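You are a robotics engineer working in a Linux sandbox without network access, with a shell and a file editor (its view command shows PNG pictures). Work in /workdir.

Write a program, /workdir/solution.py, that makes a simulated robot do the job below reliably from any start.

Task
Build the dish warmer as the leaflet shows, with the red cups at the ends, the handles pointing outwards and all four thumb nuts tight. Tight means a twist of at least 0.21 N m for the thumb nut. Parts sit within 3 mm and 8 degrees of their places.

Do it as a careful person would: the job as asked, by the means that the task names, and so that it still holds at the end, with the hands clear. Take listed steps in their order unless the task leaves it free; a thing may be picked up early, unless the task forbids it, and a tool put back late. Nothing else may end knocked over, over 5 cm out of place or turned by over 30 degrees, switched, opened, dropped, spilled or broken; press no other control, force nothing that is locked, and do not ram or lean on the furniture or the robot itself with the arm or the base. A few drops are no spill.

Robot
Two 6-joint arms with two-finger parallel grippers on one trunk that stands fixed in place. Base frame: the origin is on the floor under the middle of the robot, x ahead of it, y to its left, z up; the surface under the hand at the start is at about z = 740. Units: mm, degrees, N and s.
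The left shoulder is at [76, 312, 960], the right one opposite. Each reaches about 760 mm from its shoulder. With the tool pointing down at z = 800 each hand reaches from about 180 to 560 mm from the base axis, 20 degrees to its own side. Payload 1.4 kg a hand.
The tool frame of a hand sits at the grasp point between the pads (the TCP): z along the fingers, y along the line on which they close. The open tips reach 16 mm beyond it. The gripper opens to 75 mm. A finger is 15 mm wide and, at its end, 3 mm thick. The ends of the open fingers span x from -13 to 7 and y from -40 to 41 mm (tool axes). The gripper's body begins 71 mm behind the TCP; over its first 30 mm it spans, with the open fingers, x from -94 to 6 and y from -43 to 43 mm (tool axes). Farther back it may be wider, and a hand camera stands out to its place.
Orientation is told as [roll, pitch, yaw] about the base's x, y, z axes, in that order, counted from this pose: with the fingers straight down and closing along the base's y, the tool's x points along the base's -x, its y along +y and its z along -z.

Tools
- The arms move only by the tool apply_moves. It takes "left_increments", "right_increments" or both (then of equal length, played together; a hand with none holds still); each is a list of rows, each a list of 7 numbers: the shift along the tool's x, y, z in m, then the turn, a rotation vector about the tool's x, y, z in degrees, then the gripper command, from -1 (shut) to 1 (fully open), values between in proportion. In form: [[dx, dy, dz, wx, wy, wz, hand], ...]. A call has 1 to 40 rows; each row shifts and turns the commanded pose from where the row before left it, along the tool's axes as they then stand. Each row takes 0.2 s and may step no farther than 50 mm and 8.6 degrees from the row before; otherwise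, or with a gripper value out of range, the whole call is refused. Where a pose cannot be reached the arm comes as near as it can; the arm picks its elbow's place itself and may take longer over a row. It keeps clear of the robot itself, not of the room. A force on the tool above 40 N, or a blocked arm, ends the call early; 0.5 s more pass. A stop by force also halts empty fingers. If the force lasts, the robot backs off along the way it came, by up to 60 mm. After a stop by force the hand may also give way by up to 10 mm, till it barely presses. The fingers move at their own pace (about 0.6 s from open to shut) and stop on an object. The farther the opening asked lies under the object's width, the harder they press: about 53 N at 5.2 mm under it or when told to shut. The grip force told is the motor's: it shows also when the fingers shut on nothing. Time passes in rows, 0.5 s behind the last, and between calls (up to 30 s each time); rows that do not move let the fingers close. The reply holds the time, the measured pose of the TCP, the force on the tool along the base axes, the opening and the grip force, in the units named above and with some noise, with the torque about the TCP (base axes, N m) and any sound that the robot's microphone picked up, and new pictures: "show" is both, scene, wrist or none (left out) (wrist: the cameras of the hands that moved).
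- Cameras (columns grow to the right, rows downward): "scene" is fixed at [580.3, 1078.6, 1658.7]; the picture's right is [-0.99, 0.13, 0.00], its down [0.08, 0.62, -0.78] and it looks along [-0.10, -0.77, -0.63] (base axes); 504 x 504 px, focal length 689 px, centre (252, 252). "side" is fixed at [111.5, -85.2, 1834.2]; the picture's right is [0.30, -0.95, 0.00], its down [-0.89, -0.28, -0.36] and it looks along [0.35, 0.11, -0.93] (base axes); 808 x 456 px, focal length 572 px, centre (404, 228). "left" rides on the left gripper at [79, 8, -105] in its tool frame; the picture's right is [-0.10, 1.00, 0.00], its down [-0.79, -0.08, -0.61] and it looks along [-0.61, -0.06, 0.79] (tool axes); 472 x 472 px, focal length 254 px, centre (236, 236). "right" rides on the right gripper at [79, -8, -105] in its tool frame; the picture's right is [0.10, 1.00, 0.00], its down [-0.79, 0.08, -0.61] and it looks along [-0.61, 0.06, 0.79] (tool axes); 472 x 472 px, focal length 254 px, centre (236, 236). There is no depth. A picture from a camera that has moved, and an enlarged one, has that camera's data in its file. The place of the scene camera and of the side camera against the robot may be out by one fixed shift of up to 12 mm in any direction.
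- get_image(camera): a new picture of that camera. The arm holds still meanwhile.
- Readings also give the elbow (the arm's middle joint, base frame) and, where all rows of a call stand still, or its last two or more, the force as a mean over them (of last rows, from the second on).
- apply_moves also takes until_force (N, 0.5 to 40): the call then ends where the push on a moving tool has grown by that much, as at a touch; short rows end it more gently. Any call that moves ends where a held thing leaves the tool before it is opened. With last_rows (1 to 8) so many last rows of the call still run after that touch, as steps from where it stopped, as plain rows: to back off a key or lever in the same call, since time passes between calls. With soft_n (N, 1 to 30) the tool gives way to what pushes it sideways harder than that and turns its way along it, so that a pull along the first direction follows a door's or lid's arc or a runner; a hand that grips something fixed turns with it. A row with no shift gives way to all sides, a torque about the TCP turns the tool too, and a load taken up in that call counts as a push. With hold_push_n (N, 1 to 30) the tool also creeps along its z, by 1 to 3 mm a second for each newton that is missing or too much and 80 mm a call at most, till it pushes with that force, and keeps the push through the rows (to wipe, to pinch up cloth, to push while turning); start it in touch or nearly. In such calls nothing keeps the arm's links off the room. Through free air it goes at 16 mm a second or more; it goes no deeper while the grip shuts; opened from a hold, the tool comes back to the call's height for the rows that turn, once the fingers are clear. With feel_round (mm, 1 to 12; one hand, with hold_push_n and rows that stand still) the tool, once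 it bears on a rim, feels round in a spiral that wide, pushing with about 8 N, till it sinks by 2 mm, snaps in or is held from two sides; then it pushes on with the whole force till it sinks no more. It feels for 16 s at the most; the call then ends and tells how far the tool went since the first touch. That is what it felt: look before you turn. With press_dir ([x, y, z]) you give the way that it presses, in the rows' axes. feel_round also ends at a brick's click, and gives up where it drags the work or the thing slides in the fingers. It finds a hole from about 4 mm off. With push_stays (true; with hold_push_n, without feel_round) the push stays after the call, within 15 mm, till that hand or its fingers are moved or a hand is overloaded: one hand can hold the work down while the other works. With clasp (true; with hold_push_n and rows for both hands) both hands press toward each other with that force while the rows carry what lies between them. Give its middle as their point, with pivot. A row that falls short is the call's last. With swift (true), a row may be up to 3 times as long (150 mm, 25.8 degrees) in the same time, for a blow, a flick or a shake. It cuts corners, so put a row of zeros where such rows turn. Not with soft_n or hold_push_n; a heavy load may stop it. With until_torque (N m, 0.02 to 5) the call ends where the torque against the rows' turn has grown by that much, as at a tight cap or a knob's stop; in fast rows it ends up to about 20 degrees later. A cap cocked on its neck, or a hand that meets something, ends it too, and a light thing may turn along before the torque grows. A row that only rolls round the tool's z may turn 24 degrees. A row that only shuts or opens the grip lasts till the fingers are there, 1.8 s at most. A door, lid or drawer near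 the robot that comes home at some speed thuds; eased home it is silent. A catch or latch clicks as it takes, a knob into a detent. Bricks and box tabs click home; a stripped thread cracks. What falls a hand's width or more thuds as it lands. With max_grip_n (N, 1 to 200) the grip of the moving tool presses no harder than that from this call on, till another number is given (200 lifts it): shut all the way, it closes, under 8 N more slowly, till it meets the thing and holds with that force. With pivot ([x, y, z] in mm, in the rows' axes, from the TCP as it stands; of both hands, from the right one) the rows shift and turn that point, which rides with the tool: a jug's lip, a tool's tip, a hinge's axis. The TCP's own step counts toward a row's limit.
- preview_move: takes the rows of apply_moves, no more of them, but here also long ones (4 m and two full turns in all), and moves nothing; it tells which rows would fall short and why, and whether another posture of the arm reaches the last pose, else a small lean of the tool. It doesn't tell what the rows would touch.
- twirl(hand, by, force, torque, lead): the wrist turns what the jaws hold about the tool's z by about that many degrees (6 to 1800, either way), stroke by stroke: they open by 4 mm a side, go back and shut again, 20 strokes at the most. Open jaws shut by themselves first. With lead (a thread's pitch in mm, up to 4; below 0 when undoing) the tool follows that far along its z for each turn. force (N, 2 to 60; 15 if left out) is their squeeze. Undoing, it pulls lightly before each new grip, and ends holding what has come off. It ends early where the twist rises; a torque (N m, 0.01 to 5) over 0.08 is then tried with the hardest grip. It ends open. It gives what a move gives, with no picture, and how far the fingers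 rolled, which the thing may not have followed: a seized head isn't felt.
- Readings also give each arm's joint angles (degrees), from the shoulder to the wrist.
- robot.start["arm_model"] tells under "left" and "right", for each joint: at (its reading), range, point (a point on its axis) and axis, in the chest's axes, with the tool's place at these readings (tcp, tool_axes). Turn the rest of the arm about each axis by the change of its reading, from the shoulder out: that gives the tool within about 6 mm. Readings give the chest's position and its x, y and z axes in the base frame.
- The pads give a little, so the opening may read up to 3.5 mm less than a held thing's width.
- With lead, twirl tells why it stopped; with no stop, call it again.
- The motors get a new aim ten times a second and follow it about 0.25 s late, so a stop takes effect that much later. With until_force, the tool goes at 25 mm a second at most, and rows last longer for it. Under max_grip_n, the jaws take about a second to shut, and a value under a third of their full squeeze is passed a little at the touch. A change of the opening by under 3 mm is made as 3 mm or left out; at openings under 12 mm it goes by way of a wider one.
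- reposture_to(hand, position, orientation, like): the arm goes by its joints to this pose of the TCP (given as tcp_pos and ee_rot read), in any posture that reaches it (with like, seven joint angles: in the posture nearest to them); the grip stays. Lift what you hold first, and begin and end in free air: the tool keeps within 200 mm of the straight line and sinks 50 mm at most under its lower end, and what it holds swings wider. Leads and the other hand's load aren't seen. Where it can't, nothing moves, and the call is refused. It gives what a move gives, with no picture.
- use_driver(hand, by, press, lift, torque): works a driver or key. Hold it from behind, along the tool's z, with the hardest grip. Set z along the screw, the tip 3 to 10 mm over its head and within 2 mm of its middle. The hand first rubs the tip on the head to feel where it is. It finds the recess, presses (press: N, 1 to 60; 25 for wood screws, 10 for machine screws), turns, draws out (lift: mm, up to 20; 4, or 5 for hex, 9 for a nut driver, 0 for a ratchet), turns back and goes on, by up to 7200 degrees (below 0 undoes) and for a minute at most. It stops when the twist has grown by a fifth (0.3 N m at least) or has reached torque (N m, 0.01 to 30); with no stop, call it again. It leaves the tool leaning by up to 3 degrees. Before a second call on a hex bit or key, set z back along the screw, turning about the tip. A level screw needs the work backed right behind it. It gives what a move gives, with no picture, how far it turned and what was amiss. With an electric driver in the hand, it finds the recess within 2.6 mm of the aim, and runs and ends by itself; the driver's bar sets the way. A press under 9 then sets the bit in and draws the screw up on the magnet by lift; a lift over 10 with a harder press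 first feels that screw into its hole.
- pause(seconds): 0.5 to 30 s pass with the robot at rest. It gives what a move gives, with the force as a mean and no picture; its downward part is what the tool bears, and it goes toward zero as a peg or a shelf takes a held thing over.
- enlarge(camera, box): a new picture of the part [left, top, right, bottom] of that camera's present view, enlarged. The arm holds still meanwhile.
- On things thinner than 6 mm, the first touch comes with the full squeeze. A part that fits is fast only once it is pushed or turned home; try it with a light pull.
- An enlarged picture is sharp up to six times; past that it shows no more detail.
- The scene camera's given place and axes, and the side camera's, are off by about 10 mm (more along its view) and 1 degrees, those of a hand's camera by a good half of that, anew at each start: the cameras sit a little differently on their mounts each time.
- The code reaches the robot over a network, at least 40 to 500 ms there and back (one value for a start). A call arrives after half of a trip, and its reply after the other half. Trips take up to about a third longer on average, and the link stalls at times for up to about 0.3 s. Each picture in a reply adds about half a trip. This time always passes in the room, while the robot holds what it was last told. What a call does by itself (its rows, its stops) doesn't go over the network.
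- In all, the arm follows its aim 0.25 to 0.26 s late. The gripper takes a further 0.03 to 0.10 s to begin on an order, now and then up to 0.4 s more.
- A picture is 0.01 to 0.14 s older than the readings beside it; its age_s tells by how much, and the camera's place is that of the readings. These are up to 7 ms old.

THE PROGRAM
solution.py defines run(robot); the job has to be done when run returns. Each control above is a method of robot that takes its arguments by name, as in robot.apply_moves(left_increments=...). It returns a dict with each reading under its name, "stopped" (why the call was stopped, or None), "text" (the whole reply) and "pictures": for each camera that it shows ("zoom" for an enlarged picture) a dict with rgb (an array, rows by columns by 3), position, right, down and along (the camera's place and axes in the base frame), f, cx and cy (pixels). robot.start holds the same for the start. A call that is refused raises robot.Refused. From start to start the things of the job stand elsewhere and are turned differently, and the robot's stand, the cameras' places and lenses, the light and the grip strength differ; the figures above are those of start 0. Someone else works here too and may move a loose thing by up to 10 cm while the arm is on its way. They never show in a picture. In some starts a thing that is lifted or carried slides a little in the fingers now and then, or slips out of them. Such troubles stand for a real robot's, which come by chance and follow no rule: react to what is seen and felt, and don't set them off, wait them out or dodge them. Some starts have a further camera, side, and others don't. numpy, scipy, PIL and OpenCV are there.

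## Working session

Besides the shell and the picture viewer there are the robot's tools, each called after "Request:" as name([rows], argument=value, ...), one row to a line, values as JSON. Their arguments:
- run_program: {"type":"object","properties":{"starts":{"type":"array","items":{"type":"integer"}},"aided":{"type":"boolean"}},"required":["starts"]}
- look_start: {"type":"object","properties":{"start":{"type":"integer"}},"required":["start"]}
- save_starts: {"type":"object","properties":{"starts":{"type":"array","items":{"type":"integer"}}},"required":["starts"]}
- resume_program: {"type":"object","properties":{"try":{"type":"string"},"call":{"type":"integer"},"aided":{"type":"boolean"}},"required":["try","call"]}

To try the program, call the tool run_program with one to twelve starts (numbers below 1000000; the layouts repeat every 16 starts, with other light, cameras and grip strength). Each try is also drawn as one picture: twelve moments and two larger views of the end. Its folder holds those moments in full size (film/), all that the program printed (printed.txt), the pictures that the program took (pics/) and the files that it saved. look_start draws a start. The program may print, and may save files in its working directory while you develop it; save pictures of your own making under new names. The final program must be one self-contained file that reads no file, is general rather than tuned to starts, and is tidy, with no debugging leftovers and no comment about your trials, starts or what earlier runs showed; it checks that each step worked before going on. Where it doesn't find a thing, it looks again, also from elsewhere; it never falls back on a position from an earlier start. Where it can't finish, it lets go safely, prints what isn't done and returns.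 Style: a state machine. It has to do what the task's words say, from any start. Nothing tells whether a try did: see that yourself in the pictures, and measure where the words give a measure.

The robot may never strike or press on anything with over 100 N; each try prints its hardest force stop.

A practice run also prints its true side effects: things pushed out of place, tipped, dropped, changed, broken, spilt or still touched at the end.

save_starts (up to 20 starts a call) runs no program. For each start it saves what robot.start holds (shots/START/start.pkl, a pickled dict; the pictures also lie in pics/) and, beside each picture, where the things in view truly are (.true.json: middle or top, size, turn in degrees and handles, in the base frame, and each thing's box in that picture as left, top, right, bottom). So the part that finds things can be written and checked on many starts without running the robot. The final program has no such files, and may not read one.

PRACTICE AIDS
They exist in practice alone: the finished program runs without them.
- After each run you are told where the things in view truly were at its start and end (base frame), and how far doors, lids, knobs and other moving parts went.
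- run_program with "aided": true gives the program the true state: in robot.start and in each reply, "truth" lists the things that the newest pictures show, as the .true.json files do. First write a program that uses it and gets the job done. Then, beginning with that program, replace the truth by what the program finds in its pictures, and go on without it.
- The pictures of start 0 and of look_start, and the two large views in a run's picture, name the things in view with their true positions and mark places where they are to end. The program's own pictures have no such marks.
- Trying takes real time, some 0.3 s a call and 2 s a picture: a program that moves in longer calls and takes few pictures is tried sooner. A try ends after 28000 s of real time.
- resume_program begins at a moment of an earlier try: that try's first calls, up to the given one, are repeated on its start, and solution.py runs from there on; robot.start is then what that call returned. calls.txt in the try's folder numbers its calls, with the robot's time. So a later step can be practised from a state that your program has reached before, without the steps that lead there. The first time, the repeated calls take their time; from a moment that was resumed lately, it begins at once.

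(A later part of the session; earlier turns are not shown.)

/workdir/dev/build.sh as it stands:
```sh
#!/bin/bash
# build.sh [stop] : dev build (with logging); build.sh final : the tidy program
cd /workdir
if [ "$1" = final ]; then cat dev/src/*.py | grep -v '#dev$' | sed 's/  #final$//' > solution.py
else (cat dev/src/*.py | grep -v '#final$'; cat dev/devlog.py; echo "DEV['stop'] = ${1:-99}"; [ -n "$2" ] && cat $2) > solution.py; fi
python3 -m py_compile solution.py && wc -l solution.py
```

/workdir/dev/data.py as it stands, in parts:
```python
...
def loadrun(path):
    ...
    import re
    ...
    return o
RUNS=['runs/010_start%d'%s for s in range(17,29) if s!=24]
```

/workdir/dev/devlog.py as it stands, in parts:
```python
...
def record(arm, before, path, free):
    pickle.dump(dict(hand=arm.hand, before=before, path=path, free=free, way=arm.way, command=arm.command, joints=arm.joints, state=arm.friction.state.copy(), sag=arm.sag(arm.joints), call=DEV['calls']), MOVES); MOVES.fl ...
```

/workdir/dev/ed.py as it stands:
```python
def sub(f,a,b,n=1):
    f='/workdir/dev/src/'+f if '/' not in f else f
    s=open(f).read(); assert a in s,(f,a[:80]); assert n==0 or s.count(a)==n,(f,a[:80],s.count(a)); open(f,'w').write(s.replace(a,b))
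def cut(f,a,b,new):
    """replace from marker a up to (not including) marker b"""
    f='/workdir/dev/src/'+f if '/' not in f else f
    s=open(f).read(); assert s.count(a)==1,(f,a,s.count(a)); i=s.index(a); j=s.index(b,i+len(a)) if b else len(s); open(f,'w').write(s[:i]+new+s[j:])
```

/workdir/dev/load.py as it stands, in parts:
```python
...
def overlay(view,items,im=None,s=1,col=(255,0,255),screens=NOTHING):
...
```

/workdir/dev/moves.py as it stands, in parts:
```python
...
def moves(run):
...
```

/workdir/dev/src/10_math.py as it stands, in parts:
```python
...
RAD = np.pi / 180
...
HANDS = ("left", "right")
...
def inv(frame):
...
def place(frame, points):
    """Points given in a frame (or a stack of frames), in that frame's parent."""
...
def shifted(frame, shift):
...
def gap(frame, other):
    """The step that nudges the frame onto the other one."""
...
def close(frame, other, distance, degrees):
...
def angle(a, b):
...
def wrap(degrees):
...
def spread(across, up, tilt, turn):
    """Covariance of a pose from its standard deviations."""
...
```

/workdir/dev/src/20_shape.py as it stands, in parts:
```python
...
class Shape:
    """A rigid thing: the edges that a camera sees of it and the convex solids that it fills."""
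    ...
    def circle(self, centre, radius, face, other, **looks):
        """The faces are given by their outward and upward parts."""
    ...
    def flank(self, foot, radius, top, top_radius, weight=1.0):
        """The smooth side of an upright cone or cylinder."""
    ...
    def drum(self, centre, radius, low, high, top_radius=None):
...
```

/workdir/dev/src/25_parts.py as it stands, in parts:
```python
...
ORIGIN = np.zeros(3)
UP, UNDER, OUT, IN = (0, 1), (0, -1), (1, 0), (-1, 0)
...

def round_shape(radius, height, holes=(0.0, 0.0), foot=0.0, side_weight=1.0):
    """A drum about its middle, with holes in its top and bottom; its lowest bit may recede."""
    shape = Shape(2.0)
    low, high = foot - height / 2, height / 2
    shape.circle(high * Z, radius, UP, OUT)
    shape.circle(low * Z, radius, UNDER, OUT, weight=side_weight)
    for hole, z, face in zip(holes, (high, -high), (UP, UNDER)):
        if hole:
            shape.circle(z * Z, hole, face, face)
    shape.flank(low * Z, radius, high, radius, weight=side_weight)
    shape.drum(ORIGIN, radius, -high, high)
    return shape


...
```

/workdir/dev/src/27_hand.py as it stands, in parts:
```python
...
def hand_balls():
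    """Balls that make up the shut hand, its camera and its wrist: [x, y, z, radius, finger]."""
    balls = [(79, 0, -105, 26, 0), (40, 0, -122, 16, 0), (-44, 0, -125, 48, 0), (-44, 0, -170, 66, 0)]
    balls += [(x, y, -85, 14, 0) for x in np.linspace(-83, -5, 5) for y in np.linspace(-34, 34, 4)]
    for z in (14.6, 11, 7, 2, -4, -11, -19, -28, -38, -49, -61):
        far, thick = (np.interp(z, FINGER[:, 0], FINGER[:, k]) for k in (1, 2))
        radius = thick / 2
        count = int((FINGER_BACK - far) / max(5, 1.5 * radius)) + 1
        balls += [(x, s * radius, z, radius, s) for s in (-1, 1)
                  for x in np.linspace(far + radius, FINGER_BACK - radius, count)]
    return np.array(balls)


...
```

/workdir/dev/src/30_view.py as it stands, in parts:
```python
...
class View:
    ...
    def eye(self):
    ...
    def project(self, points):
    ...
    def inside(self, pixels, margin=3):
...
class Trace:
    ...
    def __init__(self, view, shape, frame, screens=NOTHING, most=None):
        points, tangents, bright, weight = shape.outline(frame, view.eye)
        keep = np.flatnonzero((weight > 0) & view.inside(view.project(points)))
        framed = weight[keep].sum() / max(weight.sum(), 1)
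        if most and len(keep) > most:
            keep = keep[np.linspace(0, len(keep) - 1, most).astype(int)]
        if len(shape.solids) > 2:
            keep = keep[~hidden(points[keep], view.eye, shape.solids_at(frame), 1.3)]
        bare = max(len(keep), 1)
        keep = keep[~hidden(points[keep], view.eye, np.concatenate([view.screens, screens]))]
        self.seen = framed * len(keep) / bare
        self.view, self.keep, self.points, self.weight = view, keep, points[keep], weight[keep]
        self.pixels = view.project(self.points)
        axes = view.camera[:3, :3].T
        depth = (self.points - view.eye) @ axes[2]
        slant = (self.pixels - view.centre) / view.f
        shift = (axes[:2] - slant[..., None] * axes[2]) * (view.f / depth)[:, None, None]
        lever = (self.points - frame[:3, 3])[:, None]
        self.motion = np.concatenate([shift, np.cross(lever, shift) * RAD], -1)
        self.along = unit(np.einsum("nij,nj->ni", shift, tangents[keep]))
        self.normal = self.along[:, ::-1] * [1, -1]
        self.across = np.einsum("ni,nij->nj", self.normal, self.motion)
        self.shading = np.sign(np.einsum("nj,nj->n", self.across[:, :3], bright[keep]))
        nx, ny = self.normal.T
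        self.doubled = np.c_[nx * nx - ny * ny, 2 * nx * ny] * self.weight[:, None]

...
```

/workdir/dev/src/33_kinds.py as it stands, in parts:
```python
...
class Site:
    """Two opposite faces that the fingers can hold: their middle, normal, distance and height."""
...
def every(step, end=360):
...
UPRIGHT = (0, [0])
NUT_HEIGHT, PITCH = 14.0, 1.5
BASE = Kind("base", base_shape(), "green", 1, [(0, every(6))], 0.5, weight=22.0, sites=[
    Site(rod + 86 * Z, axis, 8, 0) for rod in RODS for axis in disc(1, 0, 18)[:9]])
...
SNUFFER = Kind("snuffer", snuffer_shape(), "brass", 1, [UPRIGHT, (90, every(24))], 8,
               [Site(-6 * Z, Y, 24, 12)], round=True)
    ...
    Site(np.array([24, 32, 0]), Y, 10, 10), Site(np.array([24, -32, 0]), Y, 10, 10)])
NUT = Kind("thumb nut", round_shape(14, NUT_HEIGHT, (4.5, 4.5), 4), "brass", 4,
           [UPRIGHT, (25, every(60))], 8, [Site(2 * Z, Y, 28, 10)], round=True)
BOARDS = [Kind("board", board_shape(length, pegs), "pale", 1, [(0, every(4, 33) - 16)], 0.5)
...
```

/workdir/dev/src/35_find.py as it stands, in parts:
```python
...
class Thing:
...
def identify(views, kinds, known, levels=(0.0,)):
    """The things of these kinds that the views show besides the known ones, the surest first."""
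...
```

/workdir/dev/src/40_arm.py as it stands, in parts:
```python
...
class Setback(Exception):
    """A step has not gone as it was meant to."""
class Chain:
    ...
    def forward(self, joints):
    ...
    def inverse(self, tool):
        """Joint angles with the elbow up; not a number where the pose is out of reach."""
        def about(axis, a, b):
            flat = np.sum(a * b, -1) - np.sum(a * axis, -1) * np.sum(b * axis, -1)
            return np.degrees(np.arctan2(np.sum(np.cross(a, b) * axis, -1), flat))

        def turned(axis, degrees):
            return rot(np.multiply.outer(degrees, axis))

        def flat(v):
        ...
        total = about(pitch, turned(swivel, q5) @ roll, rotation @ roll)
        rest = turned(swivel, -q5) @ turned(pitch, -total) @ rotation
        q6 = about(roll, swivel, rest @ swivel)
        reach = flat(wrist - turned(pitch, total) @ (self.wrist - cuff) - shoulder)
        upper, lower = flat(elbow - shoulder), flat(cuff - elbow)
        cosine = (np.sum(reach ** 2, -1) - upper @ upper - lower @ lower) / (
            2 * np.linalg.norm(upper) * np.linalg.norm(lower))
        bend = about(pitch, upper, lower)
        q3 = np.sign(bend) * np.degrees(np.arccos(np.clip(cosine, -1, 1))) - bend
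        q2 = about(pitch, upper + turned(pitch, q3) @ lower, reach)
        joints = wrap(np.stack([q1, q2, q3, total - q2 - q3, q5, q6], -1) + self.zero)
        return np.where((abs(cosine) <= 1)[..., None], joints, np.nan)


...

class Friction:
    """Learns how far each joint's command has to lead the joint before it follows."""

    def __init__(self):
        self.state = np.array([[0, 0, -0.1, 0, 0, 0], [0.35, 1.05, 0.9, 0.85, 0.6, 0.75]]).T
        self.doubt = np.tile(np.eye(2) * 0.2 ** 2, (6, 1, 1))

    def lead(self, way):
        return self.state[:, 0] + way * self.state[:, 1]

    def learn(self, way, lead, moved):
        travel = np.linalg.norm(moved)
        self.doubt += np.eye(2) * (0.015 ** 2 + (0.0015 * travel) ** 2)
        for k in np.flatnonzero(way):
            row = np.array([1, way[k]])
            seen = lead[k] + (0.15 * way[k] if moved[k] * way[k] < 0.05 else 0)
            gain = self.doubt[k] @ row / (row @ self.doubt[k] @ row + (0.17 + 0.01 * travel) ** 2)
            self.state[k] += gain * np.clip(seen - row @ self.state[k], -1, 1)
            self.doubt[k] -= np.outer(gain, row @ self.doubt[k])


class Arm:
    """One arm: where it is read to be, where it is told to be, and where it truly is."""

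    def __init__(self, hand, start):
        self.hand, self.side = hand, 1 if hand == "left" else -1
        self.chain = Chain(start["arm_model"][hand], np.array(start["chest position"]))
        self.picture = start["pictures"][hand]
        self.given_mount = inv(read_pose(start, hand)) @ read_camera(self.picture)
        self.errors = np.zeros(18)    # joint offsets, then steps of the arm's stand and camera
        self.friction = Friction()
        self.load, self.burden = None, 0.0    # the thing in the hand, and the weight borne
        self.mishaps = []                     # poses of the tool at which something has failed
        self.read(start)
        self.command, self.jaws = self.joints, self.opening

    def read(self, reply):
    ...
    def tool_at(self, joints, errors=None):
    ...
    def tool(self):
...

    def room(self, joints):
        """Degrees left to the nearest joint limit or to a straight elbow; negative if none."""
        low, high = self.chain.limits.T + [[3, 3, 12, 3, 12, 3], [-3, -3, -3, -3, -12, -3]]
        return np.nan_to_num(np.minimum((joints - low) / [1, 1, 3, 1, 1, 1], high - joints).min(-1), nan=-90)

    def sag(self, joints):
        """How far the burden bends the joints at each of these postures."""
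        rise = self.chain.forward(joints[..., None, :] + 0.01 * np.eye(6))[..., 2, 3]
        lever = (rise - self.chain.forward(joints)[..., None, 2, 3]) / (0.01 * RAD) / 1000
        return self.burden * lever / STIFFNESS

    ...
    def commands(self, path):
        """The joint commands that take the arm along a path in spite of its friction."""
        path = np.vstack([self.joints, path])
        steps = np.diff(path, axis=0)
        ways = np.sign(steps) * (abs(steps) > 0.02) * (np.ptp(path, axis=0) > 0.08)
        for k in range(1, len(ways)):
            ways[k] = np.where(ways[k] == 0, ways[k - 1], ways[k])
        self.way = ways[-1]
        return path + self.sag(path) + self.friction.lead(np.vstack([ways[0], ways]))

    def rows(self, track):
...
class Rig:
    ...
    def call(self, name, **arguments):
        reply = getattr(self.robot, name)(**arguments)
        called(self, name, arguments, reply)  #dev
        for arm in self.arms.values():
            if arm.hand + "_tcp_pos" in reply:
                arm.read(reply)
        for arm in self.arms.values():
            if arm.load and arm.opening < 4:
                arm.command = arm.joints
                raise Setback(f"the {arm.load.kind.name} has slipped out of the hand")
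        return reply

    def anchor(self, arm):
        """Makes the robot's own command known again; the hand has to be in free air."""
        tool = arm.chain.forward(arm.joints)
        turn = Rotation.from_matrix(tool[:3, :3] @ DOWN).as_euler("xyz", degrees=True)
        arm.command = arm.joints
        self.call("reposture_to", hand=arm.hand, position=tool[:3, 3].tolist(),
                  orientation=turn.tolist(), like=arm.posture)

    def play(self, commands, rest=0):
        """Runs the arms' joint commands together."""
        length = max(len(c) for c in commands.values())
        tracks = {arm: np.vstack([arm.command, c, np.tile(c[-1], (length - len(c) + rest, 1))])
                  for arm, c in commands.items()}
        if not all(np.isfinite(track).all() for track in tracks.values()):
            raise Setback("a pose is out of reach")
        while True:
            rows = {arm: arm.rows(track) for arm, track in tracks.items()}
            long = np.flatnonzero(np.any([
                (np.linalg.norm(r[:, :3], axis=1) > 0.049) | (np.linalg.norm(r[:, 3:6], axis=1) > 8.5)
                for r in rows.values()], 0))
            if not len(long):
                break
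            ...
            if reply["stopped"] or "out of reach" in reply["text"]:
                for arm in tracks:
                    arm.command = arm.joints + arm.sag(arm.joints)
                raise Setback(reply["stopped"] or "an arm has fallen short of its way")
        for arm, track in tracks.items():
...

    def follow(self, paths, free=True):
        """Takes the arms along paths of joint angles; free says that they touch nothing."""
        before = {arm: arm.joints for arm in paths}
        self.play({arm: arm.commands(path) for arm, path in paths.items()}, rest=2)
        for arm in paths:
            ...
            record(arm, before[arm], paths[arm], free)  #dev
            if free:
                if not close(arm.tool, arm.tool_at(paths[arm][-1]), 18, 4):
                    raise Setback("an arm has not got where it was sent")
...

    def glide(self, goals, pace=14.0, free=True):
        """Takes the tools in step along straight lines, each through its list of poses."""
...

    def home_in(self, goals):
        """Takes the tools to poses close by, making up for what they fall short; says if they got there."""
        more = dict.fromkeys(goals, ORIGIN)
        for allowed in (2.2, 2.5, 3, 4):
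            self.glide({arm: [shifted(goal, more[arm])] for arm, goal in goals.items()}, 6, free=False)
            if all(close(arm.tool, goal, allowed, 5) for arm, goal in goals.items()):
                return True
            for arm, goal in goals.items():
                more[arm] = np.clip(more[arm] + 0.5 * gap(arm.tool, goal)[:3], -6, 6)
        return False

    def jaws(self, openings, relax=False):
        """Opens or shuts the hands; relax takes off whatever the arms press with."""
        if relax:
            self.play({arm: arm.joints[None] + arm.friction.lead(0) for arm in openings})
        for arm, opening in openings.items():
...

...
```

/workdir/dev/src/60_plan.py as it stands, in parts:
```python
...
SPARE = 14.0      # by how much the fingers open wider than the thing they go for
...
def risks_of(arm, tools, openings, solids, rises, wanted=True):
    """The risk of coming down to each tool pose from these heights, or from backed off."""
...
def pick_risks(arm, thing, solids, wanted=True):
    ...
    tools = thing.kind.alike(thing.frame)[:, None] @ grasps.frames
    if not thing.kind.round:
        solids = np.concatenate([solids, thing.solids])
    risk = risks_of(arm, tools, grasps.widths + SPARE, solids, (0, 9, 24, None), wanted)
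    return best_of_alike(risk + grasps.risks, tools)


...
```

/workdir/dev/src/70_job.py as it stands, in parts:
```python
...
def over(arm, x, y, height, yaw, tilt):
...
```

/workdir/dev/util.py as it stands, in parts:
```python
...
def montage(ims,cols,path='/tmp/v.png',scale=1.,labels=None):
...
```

View /tmp/v.png

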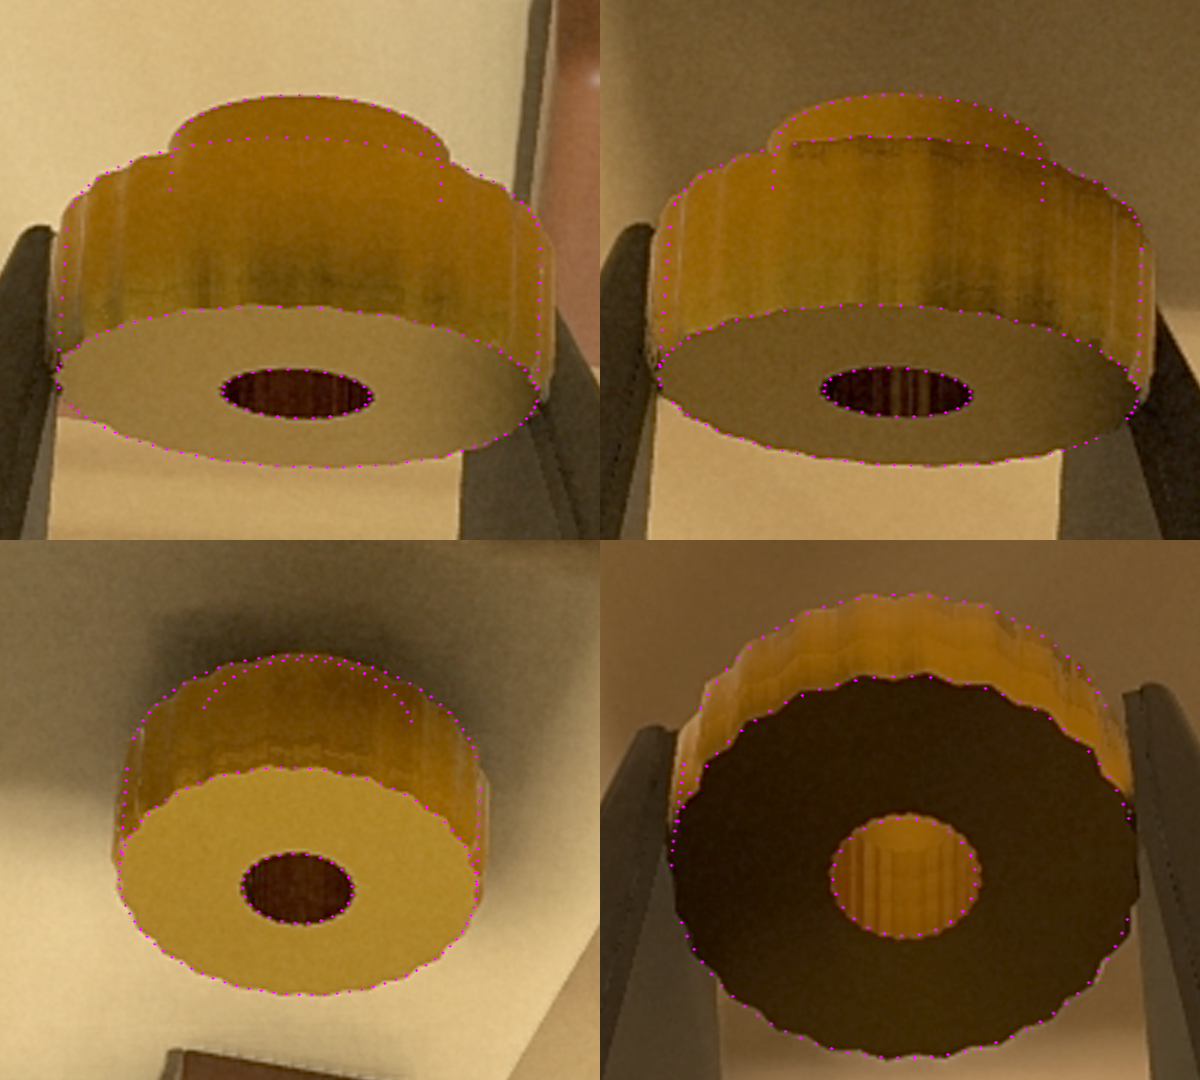

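```bash
cd /workdir; cat > /tmp/e1.py <<'E'
exec(open('dev/ed.py').read())
A='40_arm.py'
cut(A,'class Friction:','class Arm:','''def lead(joints, way):
    """How far the command has to lead each joint before it follows this way against its friction."""
    stretch = np.sin(joints[..., 1:2] * RAD) * np.eye(6)[1]
    return ([0, -0.05, -0.2, -0.03, 0, 0] - 0.4 * stretch
            + way * ([0.24, 0.88, 0.9, 0.74, 0.87, 0.8] + 0.92 * stretch))


''')
sub(A,'        self.friction = Friction()\n','')
sub(A,'''"""Joint angles with the elbow up; not a number where the pose is out of reach."""''','''"""Joint angles with the elbow up, or straight where the pose is out of reach."""''')
sub(A,'''        joints = wrap(np.stack([q1, q2, q3, total - q2 - q3, q5, q6], -1) + self.zero)
        return np.where((abs(cosine) <= 1)[..., None], joints, np.nan)
''','''        return wrap(np.stack([q1, q2, q3, total - q2 - q3, q5, q6], -1) + self.zero)
''')
sub(A,'''        self.way = ways[-1]
        return path + self.sag(path) + self.friction.lead(np.vstack([ways[0], ways]))
''','''        self.way = ways[-1]  #dev
        return path + self.sag(path) + lead(path, np.vstack([ways[0], ways]))
''')
E
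python3 /tmp/e1.py; dev/build.sh; cat > /tmp/t.py <<'E'
exec(open('/workdir/dev/load.py').read())
import glob
st=pickle.load(open(sorted(glob.glob('/workdir/shots/*/start.pkl'))[0],'rb'))
a=Arm('left',st); print(a.chain.limits.T)
t=over(a,1200,312,100,0,0); print(a.chain.inverse(t))
for x in (500,550,570,580,590,600,620): print(x,a.chain.inverse(over(a,x,312,30,0,0)).round(1))
E
python3 /tmp/t.py; cat dev/load.py; grep -h "out of reach\|short" runs/02[3-6]*/text.txt | cut -c1-300 | sort | uniq -c | sort -rn | head
```

```text
2169 solution.py
[[-148.  -88.    2.  -88.    2. -118.]
 [ 173.  118.  175.   88.  178.  118.]]
[-0.58 84.11 13.76 82.13 90.   -0.58]
500 [-1.4 59.2 64.2 56.6 90.  -1.4]
550 [-1.3 84.4 13.8 81.8 90.  -1.3]
570 [-1.2 84.6 13.8 81.6 90.  -1.2]
580 [-1.2 84.7 13.8 81.5 90.  -1.2]
590 [-1.2 84.8 13.8 81.4 90.  -1.2]
600 [-1.2 84.9 13.8 81.3 90.  -1.2]
620 [-1.1 85.1 13.8 81.1 90.  -1.1]
"""exec the source parts into the caller's namespace (dev only)"""
import glob,os
os.environ.setdefault('OMP_NUM_THREADS','1')
def log(*a): pass
def shot(*a,**k): return ''
for _f in sorted(glob.glob('/workdir/dev/src/*.py')): exec(compile(open(_f).read(),_f,'exec'))
exec(open('/workdir/dev/util.py').read())
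import time
def cam_of(p): return pose(p['position'],Rotation.from_matrix(np.array([p['right'],p['down'],p['along']]).T).as_matrix())
def overlay(view,items,im=None,s=1,col=(255,0,255),screens=NOTHING):
    if im is None: im=cv2.resize(view.rgb,None,fx=s,fy=s,interpolation=cv2.INTER_CUBIC)
    for shape,frame in items:
        t=Trace(view,shape,frame,screens)
        for p in t.pixels: cv2.circle(im,(int((p[0]+.5)*s*8-4),int((p[1]+.5)*s*8-4)),7,col,-1,cv2.LINE_AA,3)
    return im
      1 87 apply_moves ['left hand out of reach, approached as far as the arm can: row 1 (row 1: joint 4 at its end (1 is at the shoulder); short by 9.0 mm and 0.0 degrees)', "left joints allow a turn about the tool's z of: [120.0, -120.0]"]
      1 80 apply_moves ['left hand out of reach, approached as far as the arm can: row 1 (row 1: joint 6 at its end (1 is at the shoulder); short by 7.0 mm and 5.0 degrees)', "left joints allow a turn about the tool's z of: [0.0, -240.0]"]
      1 612 apply_moves ['left hand out of reach, approached as far as the arm can: row 2 (row 2: joint 4 at its end (1 is at the shoulder); short by 10.0 mm and 0.0 degrees)', "left joints allow a turn about the tool's z of: [100.0, -140.0]"]
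      1 611 apply_moves ['left hand out of reach, approached as far as the arm can: row 6 (row 6: joint 4 at its end (1 is at the shoulder); short by 7.0 mm and 0.0 degrees)', "left joints allow a turn about the tool's z of: [100.0, -140.0]"]
      1 610 apply_moves ['right hand out of reach, approached as far as the arm can: row 10 (row 10: joint 4 at its end (1 is at the shoulder); short by 25.0 mm and 3.0 degrees)', "right joints allow a turn about the tool's z of: [120.0, -90.0]"]
      1 569 apply_moves ["left hand out of reach, approached as far as the arm can: row 17 (row 17: the arm would meet the robot's body; short by 2.0 mm and 4.0 degrees)", "left joints allow a turn about the tool's z of: [110.0, 0.0]"]
      1 564 apply_moves ['left hand out of reach, approached as far as the arm can: row 6 (row 6: joint 4 at its end (1 is at the shoulder); short by 2.0 mm and 3.0 degrees)', "left joints allow a turn about the tool's z of: [150.0, -90.0]"]
      1 403 apply_moves ['left hand out of reach, approached as far as the arm can: row 4 (row 4: the arm would meet the other arm; short by 6.0 mm and 0.0 degrees)', "left joints allow a turn about the tool's z of: [0.0, -100.0]", 'stops so far: 1, the hardest at 42 N']
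      1 397 apply_moves ['left hand out of reach, approached as far as the arm can: row 16 (row 16: the arm would meet the other arm; short by 6.0 mm and 1.0 degrees)', "left joints allow a turn about the tool's z of: [0.0, -90.0]", 'stops so far: 1, the hardest at 42 N']
      1 378 apply_moves ["left hand out of reach, approached as far as the arm can: row 16 (row 16: the arm can't take that pose from this posture; short by 18.0 mm and 5.0 degrees)", "left joints allow a turn about the tool's z of: [0.0, -90.0]", 'stops so far: 1, the hardest at 42 N']
```

```bash
cd /workdir; grep -l "robot's body" runs/*/text.txt; grep -n "robot's body" runs/*/text.txt | cut -c1-120; sed -n 565,572p runs/024_start17/calls.txt | cut -c1-200; grep -n -B6 -A6 "call 569" runs/024_start*/log.txt | cut -c1-220 | head -40; ls runs/024_start17
```

```text
runs/013_start21/text.txt
runs/024_start21/text.txt
runs/013_start21/text.txt:11:77 apply_moves ["right hand out of reach, approached as far as the arm can: row 8 (row 8: t
runs/013_start21/text.txt:12:78 apply_moves ["right hand out of reach, approached as far as the arm can: row 1 (row 1: t
runs/024_start21/text.txt:366:569 apply_moves ["left hand out of reach, approached as far as the arm can: row 17 (row 17
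runs/024_start21/log.txt-950-== RECOVER call 564 t 1079.00 cpu 67.73
runs/024_start21/log.txt-951-== CHOOSE call 566 t 1081.10 cpu 67.74
runs/024_start21/log.txt-952-== SEARCH call 566 t 1081.10 cpu 67.74
runs/024_start21/log.txt-953-    left 20 free miss [-0.96 -0.39  4.   -0.54 -0.33  0.14] lead [ 0.34 -0.71  0.99 -0.88 -0.65 -1.1 ] F [3.0, -1.0, 1.9] w 0.00
runs/024_start21/log.txt-954-  searched handle []
runs/024_start21/log.txt-955-SETBACK an arm has fallen short of its way
runs/024_start21/log.txt:956:== RECOVER call 569 t 1093.00 cpu 69.49
runs/024_start21/log.txt-957-== CHOOSE call 571 t 1095.10 cpu 69.50
runs/024_start21/log.txt-958-  plan handle right 0.83 direct [ 670. -370.  753.] lean 40/45 put [380. 161. 844.]
runs/024_start21/log.txt-959-== PICK call 571 t 1095.10 cpu 70.34
runs/024_start21/log.txt-960-    left 6 free miss [-2.44  1.63  0.7  -0.51  0.43  0.16] lead [ 0.18  0.88 -0.75  0.17  0.95 -0.3 ] F [-5.1, -3.5, -3.5] w 0.00
runs/024_start21/log.txt-961-    right 11 free miss [ 6.07  2.14  4.81  0.1  -1.04  0.38] lead [ 0.09  0.7  -0.01 -1.49  0.96  0.76] F [-13.3, -0.1, 0.5] w 24.80
runs/024_start21/log.txt-962-    track handle sup 0.87 seen 1.00 [-3.74  2.16  1.39  0.66  0.75  0.53] #277
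calls.txt
film
film.png
log.txt
moves.pkl
pics
printed.txt
shots.pkl
solution.py
state0045.pkl
state0083.pkl
state0103.pkl
state0111.pkl
state0121.pkl
state0128.pkl
state0138.pkl
state0145.pkl
state0155.pkl
state0162.pkl
state0176.pkl
state0186.pkl
state0196.pkl
state0203.pkl
state0213.pkl
state0220.pkl
state0232.pkl
state0240.pkl
text.txt
```

```bash
cd /workdir; cat > /tmp/t.py <<'E'
exec(open('/workdir/dev/load.py').read())
import glob
st=pickle.load(open(sorted(glob.glob('/workdir/shots/*/start.pkl'))[0],'rb'))
arms={h:Arm(h,st) for h in HANDS}
def pts(a,j):
    T=a.chain.forward(j); w=place(T@inv(a.chain.tool),a.chain.wrist); return T,w
rows=[]
for f in glob.glob('runs/02[2-6]*/moves.pkl'):
    F=open(f,'rb')
    try:
        while 1:
            m=pickle.load(F); a=arms[m['hand']]
            T,w=pts(a,m['path']); k=np.argmin(np.hypot(w[:,0],w[:,1])); rows.append((np.hypot(*w[k,:2]),w[k].round(),m['path'][k].round(),T[k,:3,3].round(),f[5:16],m['call']))
            if '024_start21' in f and 566<=m['call']<=573: print(m['call'],m['hand'],m['before'].round(),m['joints'].round(),[x.round() for x in (pts(a,m['before'])[0][:3,3],pts(a,m['before'])[1])])
    except EOFError: pass
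for r in sorted(rows,key=lambda r:r[0])[:12]: print(r)
print(arms['left'].chain.points, arms['left'].chain.wrist)
E
python3 /tmp/t.py; sed -n 11,12p runs/013_start21/text.txt | cut -c1-300
```

```text
567 left [24. 36. 72. 87. 89. 24.] [  33.  -16.  130.   52.   88. -109.] [array([348., 150., 935.]), array([ 432.,  137., 1084.])]
572 left [ 14. -22. 143.  41.  77. -13.] [-30.   2. 100.  81.  89. -21.] [array([243., 226., 892.]), array([ 239.,  256., 1061.])]
573 right [-29.   2. 102.  79.  90. -20.] [ -5.  61.  52.  31. 107.  16.] [array([ 252., -425.,  986.]), array([ 303., -437., 1150.])]
(np.float64(208.33522903497837), array([ 207.,   26., 1117.]), array([ 62.,   3., 110.,  44., 106.,   9.]), array([251.,  23., 951.]), '024_start0/', 567)
(np.float64(216.56379328614557), array([204.,  74., 976.]), array([ 69.,  44.,  85.,  76., 134., -16.]), array([289., -50., 893.]), '024_start21', 327)
(np.float64(217.6347511518102), array([ 217.,   21., 1029.]), array([ 64.,  20., 109.,  36., 130., -32.]), array([326., -39., 911.]), '024_start17', 36)
(np.float64(218.37464238378706), array([ 218.,   20., 1072.]), array([ 64.,  14., 108.,  33., 115., -73.]), array([335.,  13., 946.]), '025_start21', 38)
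(np.float64(218.45686339819866), array([ 218.,   19., 1071.]), array([ 64.,  14., 108.,  33., 115., -73.]), array([335.,  13., 945.]), '024_start21', 38)
(np.float64(222.37853728608962), array([215.,  57., 992.]), array([ 67.,  39.,  89.,  74., 131., -13.]), array([288., -66., 898.]), '024_start21', 329)
(np.float64(222.57781004815655), array([ 215.,  -56., 1034.]), array([ 66.,  32.,  90.,  66., 127., -99.]), array([337.,   5., 929.]), '024_start21', 19)
(np.float64(222.6644144327726), array([ 221.,   24., 1050.]), array([ 64.,  18., 106.,  37., 108., -77.]), array([319.,  15., 909.]), '024_start0/', 36)
(np.float64(223.10051809595845), array([ 209.,  -79., 1021.]), array([ 69.,  39.,  82.,  74., 131., -99.]), array([334., -10., 925.]), '024_start21', 17)
(np.float64(223.13355018011598), array([ 216.,  -56., 1050.]), array([  66.,   24.,   97.,   43.,  127., -110.]), array([356., -42., 951.]), '024_start17', 15)
(np.float64(223.1921534518274), array([ 220.,   39., 1111.]), array([ 59.,   2., 112.,  43., 102.,  14.]), array([255.,  31., 943.]), '024_start0/', 569)
(np.float64(223.7303819817989), array([ 209.,  -79., 1021.]), array([ 68.,  39.,  82.,  74., 131., -99.]), array([335., -11., 925.]), '025_start21', 17)
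[[  59.8  300.1  919.2]
 [  75.7  312.3  960.1]
 [  93.6  326.2 1223.1]
 [ 293.   480.  1237.1]
 [ 323.5  503.5 1162.6]
 [ 291.7  479.2 1127.8]] [ 292.2   479.36 1163.15]
77 apply_moves ["right hand out of reach, approached as far as the arm can: row 8 (row 8: the arm would meet the robot's body; short by 12.0 mm and 2.0 degrees)", "left joints allow a turn about the tool's z of: [110.0, -130.0]", "right joints allow a turn about the tool's z of: [20.0, 0.0]"]
78 apply_moves ["right hand out of reach, approached as far as the arm can: row 1 (row 1: the arm would meet the robot's body; short by 17.0 mm and 4.0 degrees)", "left joints allow a turn about the tool's z of: [110.0, -130.0]", "right joints allow a turn about the tool's z of: [20.0, 0.0]"]
```

```bash
cd /workdir; cat > /tmp/e2.py <<'E'
exec(open('dev/ed.py').read())
A='40_arm.py'
sub(A,'np.arccos(np.clip(cosine, -1, 1))) - bend','np.arccos(np.clip(cosine, -1, 0.994))) - bend')
sub(A,'with the elbow up, or straight where the pose is out of reach','with the elbow up; it stays a little bent where the pose is out of reach')
cut(A,'    def room(self, joints):','    def sag(','''    def room(self, joints):
        """Degrees left to a joint's limit, or to a stretched or folded elbow; negative if none."""
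        low, high = self.chain.limits.T + [[3, 3, 18.5, 3, 12, 3], [-3, -3, -36, -3, -12, -3]]
        return np.minimum((joints - low) / [1, 1, 3, 1, 1, 1], high - joints).min(-1)

''')
cut(A,'''        for arm in self.arms.values():
            if arm.hand + "_tcp_pos" in reply:''','    def anchor(','''        for arm in self.arms.values():
            if arm.hand + "_tcp_pos" in reply:
                arm.read(reply)
            if reply["stopped"] and arm.hand + "_increments" in arguments:
                arm.command = arm.joints
        for arm in self.arms.values():
            if arm.load and arm.opening < 4:
                raise Setback(f"the {arm.load.kind.name} has slipped out of the hand")
        return reply

''')
sub(A,'''        if not all(np.isfinite(track).all() for track in tracks.values()):
            raise Setback("a pose is out of reach")
''','')
sub(A,'''                for arm in tracks:
                    arm.command = arm.joints + arm.sag(arm.joints)
''','''                for arm in tracks:
                    arm.command = arm.joints
''')
sub(A,'''        before = {arm: arm.joints for arm in paths}
''','''        before = {arm: arm.joints for arm in paths}  #dev
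        paths = {arm: path.clip(*(arm.chain.limits + [2, -2]).T) for arm, path in paths.items()}
''')
cut(A,'''            if free:
                if not close''','    def glide(','''            if free and not close(arm.tool, arm.tool_at(paths[arm][-1]), 18, 4):
                raise Setback("an arm has not got where it was sent")

''')
cut(A,'    def home_in(','    def jaws(','''    def home_in(self, goals):
        """Takes the tools to poses close by, making up for what they fall short; says if they got there."""
        more = dict.fromkeys(goals, ORIGIN)
        for allowed in (2.2, 2.7, 3.5, 5):
            self.glide({arm: [shifted(goal, more[arm])] for arm, goal in goals.items()}, 6, free=False)
            misses = {arm: gap(arm.tool, goal)[:3] for arm, goal in goals.items()}
            if all(np.linalg.norm(miss @ arm.tool[:3, :3] * [1, 0.6, 1]) < allowed
                   for arm, miss in misses.items()):
                return True
            more = {arm: np.clip(more[arm] + 0.4 * misses[arm], -6, 6) for arm in goals}
        return False

''')
sub(A,'arm.joints[None] + arm.friction.lead(0)','arm.joints[None] + lead(arm.joints, 0)')
sub('/workdir/dev/devlog.py',' state=arm.friction.state.copy(),','')
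sub('27_hand.py','''    for z in (14.6''','''    balls += [(-83, y, -60, 13, 0) for y in (-25, 0, 25)]
    for z in (14.6''')
P='25_parts.py'
sub(P,'''def round_shape(radius, height, holes=(0.0, 0.0), foot=0.0, side_weight=1.0):
    """A drum about its middle, with holes in its top and bottom; its lowest bit may recede."""
    shape = Shape(2.0)
    low, high = foot - height / 2, height / 2
    shape.circle(high * Z, radius, UP, OUT)
    shape.circle(low * Z, radius, UNDER, OUT, weight=side_weight)
    for hole, z, face in zip(holes, (high, -high), (UP, UNDER)):
        if hole:
            shape.circle(z * Z, hole, face, face)
    shape.flank(low * Z, radius, high, radius, weight=side_weight)
    shape.drum(ORIGIN, radius, -high, high)
    return shape
''','''def round_shape(radius, height, holes=(0.0, 0.0)):
    """A drum about its middle, with holes in its top and bottom."""
    shape = Shape(2.0)
    for hole, z, face in zip(holes, (height / 2, -height / 2), (UP, UNDER)):
        shape.circle(z * Z, radius, face, OUT)
        if hole:
            shape.circle(z * Z, hole, face, face)
    shape.flank(-height / 2 * Z, radius, height / 2, radius)
    shape.drum(ORIGIN, radius, -height / 2, height / 2)
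    return shape


def nut_shape():
    """A fluted disc on a boss; the origin lies at half its height."""
    shape = Shape(1.5)
    shape.circle(7 * Z, 13.3, UP, OUT)
    shape.circle(7 * Z, 4.1, UP, UP, weight=2)
    shape.circle(-2.1 * Z, 13.3, UNDER, OUT, weight=0.7)
    shape.circle(-7 * Z, 7.9, UNDER, OUT)
    shape.circle(-7 * Z, 4.1, UNDER, UNDER)
    shape.flank(-1 * Z, 13.8, 6, 13.8, weight=0.5)
    shape.drum(ORIGIN, 13.8, -2.1, 7)
    shape.drum(ORIGIN, 7.9, -7, -2.1)
    return shape
''')
sub('30_view.py','if len(shape.solids) > 2:','if len(shape.solids) > 1:')
sub('33_kinds.py','''round_shape(14, NUT_HEIGHT, (4.5, 4.5), 4), "brass", 4,
           [UPRIGHT, (25, every(60))], 8, [Site(2 * Z, Y, 28, 10)], round=True)''','''nut_shape(), "brass", 4, [UPRIGHT, (40, every(60))], 8,
           [Site(2.5 * Z, Y, 27.6, 9)], round=True)''')
sub('60_plan.py','''    if not thing.kind.round:
        solids = np.concatenate([solids, thing.solids])
    risk = risks_of(arm, tools, grasps.widths + SPARE, solids, (0, 9, 24, None), wanted)
''','''    around = solids if thing.kind.round else np.concatenate([solids, thing.solids])
    risk = risks_of(arm, tools, grasps.widths + SPARE, around, (0, 9, 24, None), wanted)
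    risk = np.maximum(risk, risks_of(arm, tools, grasps.widths, solids, (0,), np.isfinite(risk)))
''')
E
python3 /tmp/e2.py; dev/build.sh; cat dev/t_find.py | head -50
```

```text
2179 solution.py
exec(open('/workdir/dev/data.py').read())
import sys
K=PARTS+BOARDS
NM={'red cup':'candle cup','blue cup':'candle cup','tea light':'tea light','pillar':'china pillar','handle':'wooden handle','grid':'top grid'}
for i in map(int,sys.argv[1:]):
    o=loadrun(RUNS[i]); VV=[v['view'] for v in o['views'] if v['tag']=='survey']
    t=time.time(); base=Thing(BASE,o['base'],spread(1,1,1,1)); F=identify(VV,K,[base]); s='%s %.0fs n=%d: '%(RUNS[i][-2:],time.time()-t,len(F))
    for k in K:
        s+=k.name[:3]+str(sum(f.kind is k for f in F))
        for f in F:
            if f.kind is k:
                x=''
                if k.name in NM:
                    c=place(f.frame,(f.kind.shape.skin.min(0)+f.kind.shape.skin.max(0))/2); d=min(np.linalg.norm(t['at']-c) for t in o['truth'] if t['name']==NM[k.name])
                    if d>9: x='(%.0fmm)'%d
                if x or f.merit<.62: s+=' %.2f'%f.merit+x
        s+=' '
    print(s,'nutz',[round(f.frame[2,3]-740) for f in F if f.kind is NUT],[round(angle(f.frame[:3,2],Z)) for f in F if f.kind is NUT],flush=True); pickle.dump([(K.index(f.kind),f.frame,f.merit) for f in F],open('/tmp/found%d.pkl'%i,'wb'))
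```

```bash
cd /workdir; sed -i 's/\[UPRIGHT, (40, every(60))\], 8,/[UPRIGHT, (25, every(60))], 8,/' dev/src/33_kinds.py; cat > dev/t_nut.py <<'E'
exec(open('/workdir/dev/data.py').read())
import sys
ims=[]
for i in map(int,sys.argv[1:]):
    o=loadrun(RUNS[i]); VV=[v['view'] for v in o['views'] if v['tag']=='survey']
    base=Thing(BASE,o['base'],spread(1,1,1,1)); F=identify(VV,[NUT,SNUFFER],[base])
    print(RUNS[i][-2:],[(f.kind.name[:3],round(f.merit,2),*f.frame[:3,3].round().astype(int).tolist(),round(angle(f.frame[:3,2],Z))) for f in F],flush=True)
    for f in F:
        if f.kind is NUT and angle(f.frame[:3,2],Z)>6:
            vs=sorted([V for V in VV if V.inside(V.project(f.frame[:3,3]),30)],key=lambda V:np.linalg.norm(V.eye-f.frame[:3,3]))[:2]
            for V in vs:
                p=V.project(f.frame[:3,3]).astype(int)*4; im=overlay(V,[(f.kind.shape,f.frame)],s=4); ims.append(im[p[1]-120:p[1]+120,p[0]-120:p[0]+120])
if ims: montage(ims,6)
E
python3 dev/t_nut.py 0 1 2 3 4 5 6 7 8 9 10
```

```text
17 [('thu', np.float64(0.83), 462, -277, 752, 2), ('snu', np.float64(0.81), 511, -360, 756, 1), ('thu', np.float64(0.81), 508, -440, 752, 2), ('thu', np.float64(0.79), 455, -481, 752, 2), ('thu', np.float64(0.78), 429, -334, 749, 36)]
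18 [('thu', np.float64(0.86), 460, -261, 753, 1), ('thu', np.float64(0.85), 452, -315, 752, 1), ('thu', np.float64(0.84), 465, -381, 754, 1), ('snu', np.float64(0.84), 554, -444, 757, 1), ('thu', np.float64(0.83), 468, -441, 754, 1)]
19 [('thu', np.float64(0.88), 440, -254, 755, 3), ('thu', np.float64(0.85), 457, -177, 753, 2), ('thu', np.float64(0.85), 461, -334, 754, 2), ('snu', np.float64(0.84), 573, -368, 758, 1), ('thu', np.float64(0.81), 476, -395, 753, 44)]
20 [('snu', np.float64(0.86), 504, -544, 757, 1), ('thu', np.float64(0.85), 455, -429, 753, 1), ('thu', np.float64(0.84), 456, -490, 753, 0), ('thu', np.float64(0.82), 451, -543, 754, 0), ('thu', np.float64(0.81), 428, -338, 751, 44)]
21 [('thu', np.float64(0.86), 496, -238, 754, 2), ('snu', np.float64(0.86), 568, -402, 758, 1), ('thu', np.float64(0.86), 508, -418, 754, 1), ('thu', np.float64(0.83), 511, -375, 754, 1), ('thu', np.float64(0.82), 500, -298, 754, 2)]
22 [('thu', np.float64(0.87), 455, -319, 753, 1), ('thu', np.float64(0.87), 457, -259, 753, 1), ('snu', np.float64(0.85), 516, -459, 759, 1), ('thu', np.float64(0.83), 454, -379, 754, 1), ('thu', np.float64(0.82), 472, -467, 755, 1)]
23 [('snu', np.float64(0.79), 506, -449, 757, 2), ('thu', np.float64(0.79), 448, -437, 754, 2), ('thu', np.float64(0.77), 448, -378, 754, 2), ('thu', np.float64(0.76), 518, -553, 753, 1), ('thu', np.float64(0.73), 429, -536, 755, 1)]
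25 [('thu', np.float64(0.87), 447, -306, 753, 1), ('thu', np.float64(0.86), 452, -261, 753, 1), ('thu', np.float64(0.85), 448, -384, 754, 2), ('thu', np.float64(0.82), 496, -469, 754, 0), ('snu', np.float64(0.8), 626, -499, 755, 90)]
26 [('thu', np.float64(0.85), 449, -290, 753, 1), ('thu', np.float64(0.84), 470, -408, 754, 2), ('snu', np.float64(0.81), 549, -411, 758, 1), ('thu', np.float64(0.78), 417, -215, 750, 36), ('thu', np.float64(0.69), 417, -410, 749, 9)]
27 [('thu', np.float64(0.86), 446, -346, 753, 2), ('thu', np.float64(0.84), 446, -285, 753, 1), ('thu', np.float64(0.82), 426, -479, 753, 1), ('thu', np.float64(0.81), 445, -406, 754, 1), ('snu', np.float64(0.78), 595, -522, 755, 89)]
28 [('snu', np.float64(0.86), 579, -361, 758, 1), ('thu', np.float64(0.85), 442, -216, 753, 1), ('thu', np.float64(0.84), 420, -158, 752, 42), ('thu', np.float64(0.82), 493, -374, 754, 2), ('thu', np.float64(0.77), 425, -280, 751, 48)]
```

View /tmp/v.png

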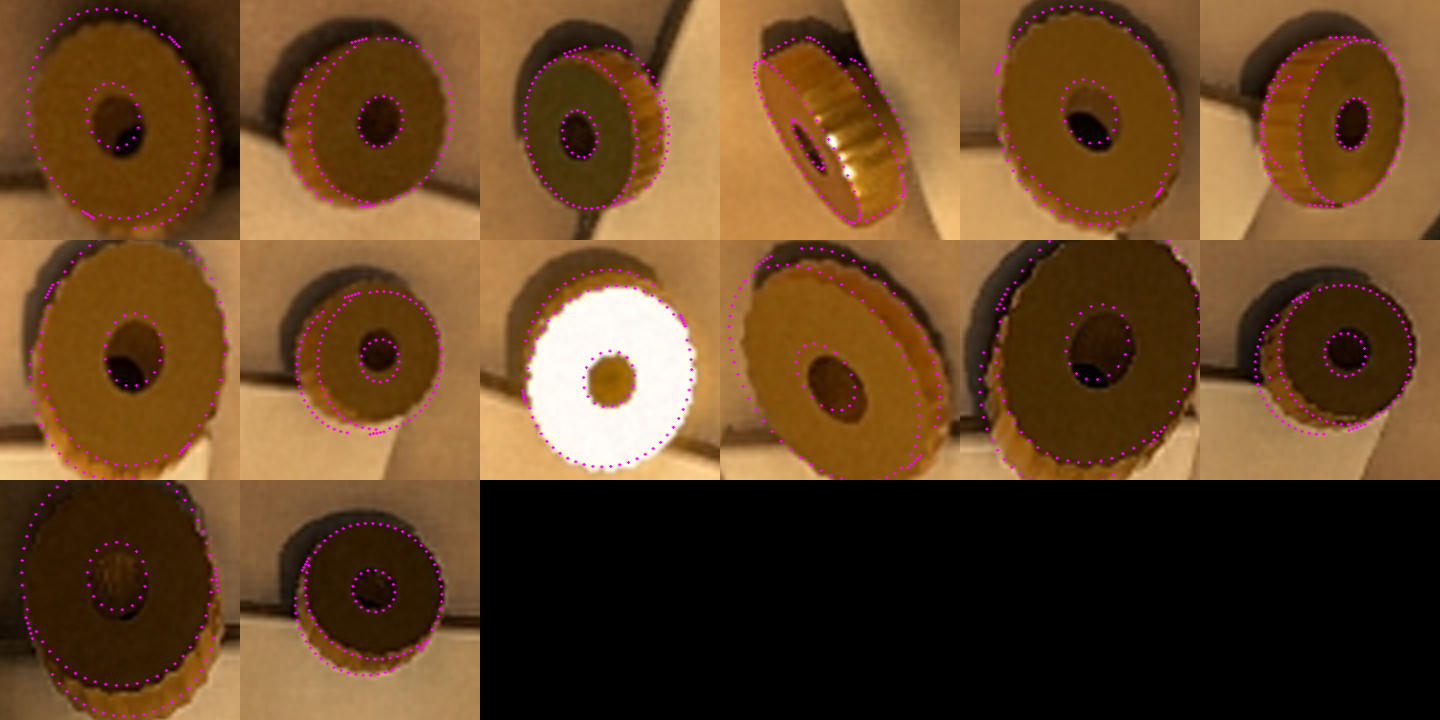

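```bash
cd /workdir; sed -i 's/\[UPRIGHT, (25, every(60))\], 8,/[UPRIGHT, (40, every(45))], 8,/' dev/src/33_kinds.py; sed -n '157,215p' runs/026_start21/log.txt | grep -v '^right\|^chest\|elbow' | cut -c1-250; sed -n 175,185p runs/026_start21/calls.txt | cut -c1-200
```

```text
== FIT call 170 t 354.60 cpu 4.54
    left 9 free miss [-2.01  0.75 -1.85 -0.14  0.44  0.17] lead [ 0.37  0.98 -1.49  0.93 -0.4  -0.78] F [-5.1, 4.2, -2.0] w 26.70
    track thumb nut sup 0.94 seen 0.76 [ 0.08  0.13 -0.04  0.25 -0.2   0.01] #14
    in hand [-2.34 -0.67 16.58] [ 0.01  0.01 -1.  ]
    track base sup 0.76 seen 0.51 [ 0.86 -2.54  0.5  -0.22 -0.13 -0.39] #15
    offset [ 1.04  5.41 33.09] tilt 1.57
    lowest 10
    left 2 free miss [ 0.8   0.46  0.88 -0.35 -0.06  0.13] lead [ 0.54  1.11  0.53 -0.56  1.05  0.74] F [2.2, 1.6, 2.1] w 26.70
    track thumb nut sup 0.88 seen 0.76 [0.11 0.18 0.41 0.06 0.11 0.  ] #16
    in hand [-2.3  -0.64 16.44] [ 0.01  0.01 -1.  ]
    track base sup 0.76 seen 0.42 [ 0.93  0.44 -0.98  0.13 -0.34 -0.08] #17
    offset [ 0.1  -0.33 22.27] tilt 0.43
    left 8 touch miss [ 0.38 -0.28  1.7  -0.09 -0.13 -0.09] lead [ 0.45  1.25  0.66 -0.74  0.98  0.78] F [0.5, 0.5, 3.9] w 26.70
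    track thumb nut sup 0.86 seen 0.76 [ 0.1   0.07  0.13  0.07 -0.34  0.01] #18
    in hand [-2.27 -0.61 16.42] [ 0.01  0.01 -1.  ]
    track base sup 0.76 seen 0.35 [ 0.4  -0.   -0.24 -0.01 -0.06  0.12] #19
    offset [-0.45 -0.44  6.6 ] tilt 0.22
== TIGHTEN call 176 t 364.60 cpu 5.05
    !! twirl the grip shut on nothing | heard: thud fingers rolled: 0.0 strokes: 0 stopped: the grip shut on nothing
    !! sound heard thud
  twirled [  0.88   1.16  -6.06   1.04   1.31 -24.1 ] [  30.9    24.98  103.8    53.94   90.24 -103.5 ] #21 time: 384.7
left_tcp_pos: [390.3, 153.1, 852.3]
left_ee_rot: [-2.7, -0.4, -134.4]
left_contact_force: [0.5, -0.9, 1.8]
left_mean force: [0.71, -1.04, 1.88]
left_wrist_torque: [0.04, 0.02, -0.02]
left_grip_width: 7.1
left_grip_force: 35.0
left_joint angles: [30.9, 25.0, 0.0, 103.8, 54.0, 90.3, -103.6]
heard: thud
fingers rolled: 0.0
strokes: 0
    !! twirl the arm has no room for the strokes | fingers rolled: 3.0 strokes: 3 stopped: the arm has no room for the strokes
  twirled [ -2.51  -3.74  -9.73   0.13   0.62 -13.62] [  31.03   24.22  107.3    51.55   90.11 -116.99] #22 time: 406.9
left_tcp_pos: [387.6, 149.2, 842.3]
left_ee_rot: [-2.8, -1.3, -148.0]
left_contact_force: [5.2, -2.1, 2.4]
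left_wrist_torque: [-0.2, 0.01, 0.02]
left_grip_width: 7.8
left_grip_force: 42.3
left_joint angles: [31.0, 24.2, 0.0, 107.4, 51.5, 90.1, -117.0]
175 364.6 s apply_moves
176 364.9 s enlarge
177 365.5 s enlarge
178 384.7 s twirl
179 385.1 s enlarge
180 406.9 s twirl
181 407.2 s enlarge
182 429.1 s twirl
183 429.4 s enlarge
184 504.0 s twirl
185 504.3 s enlarge
```

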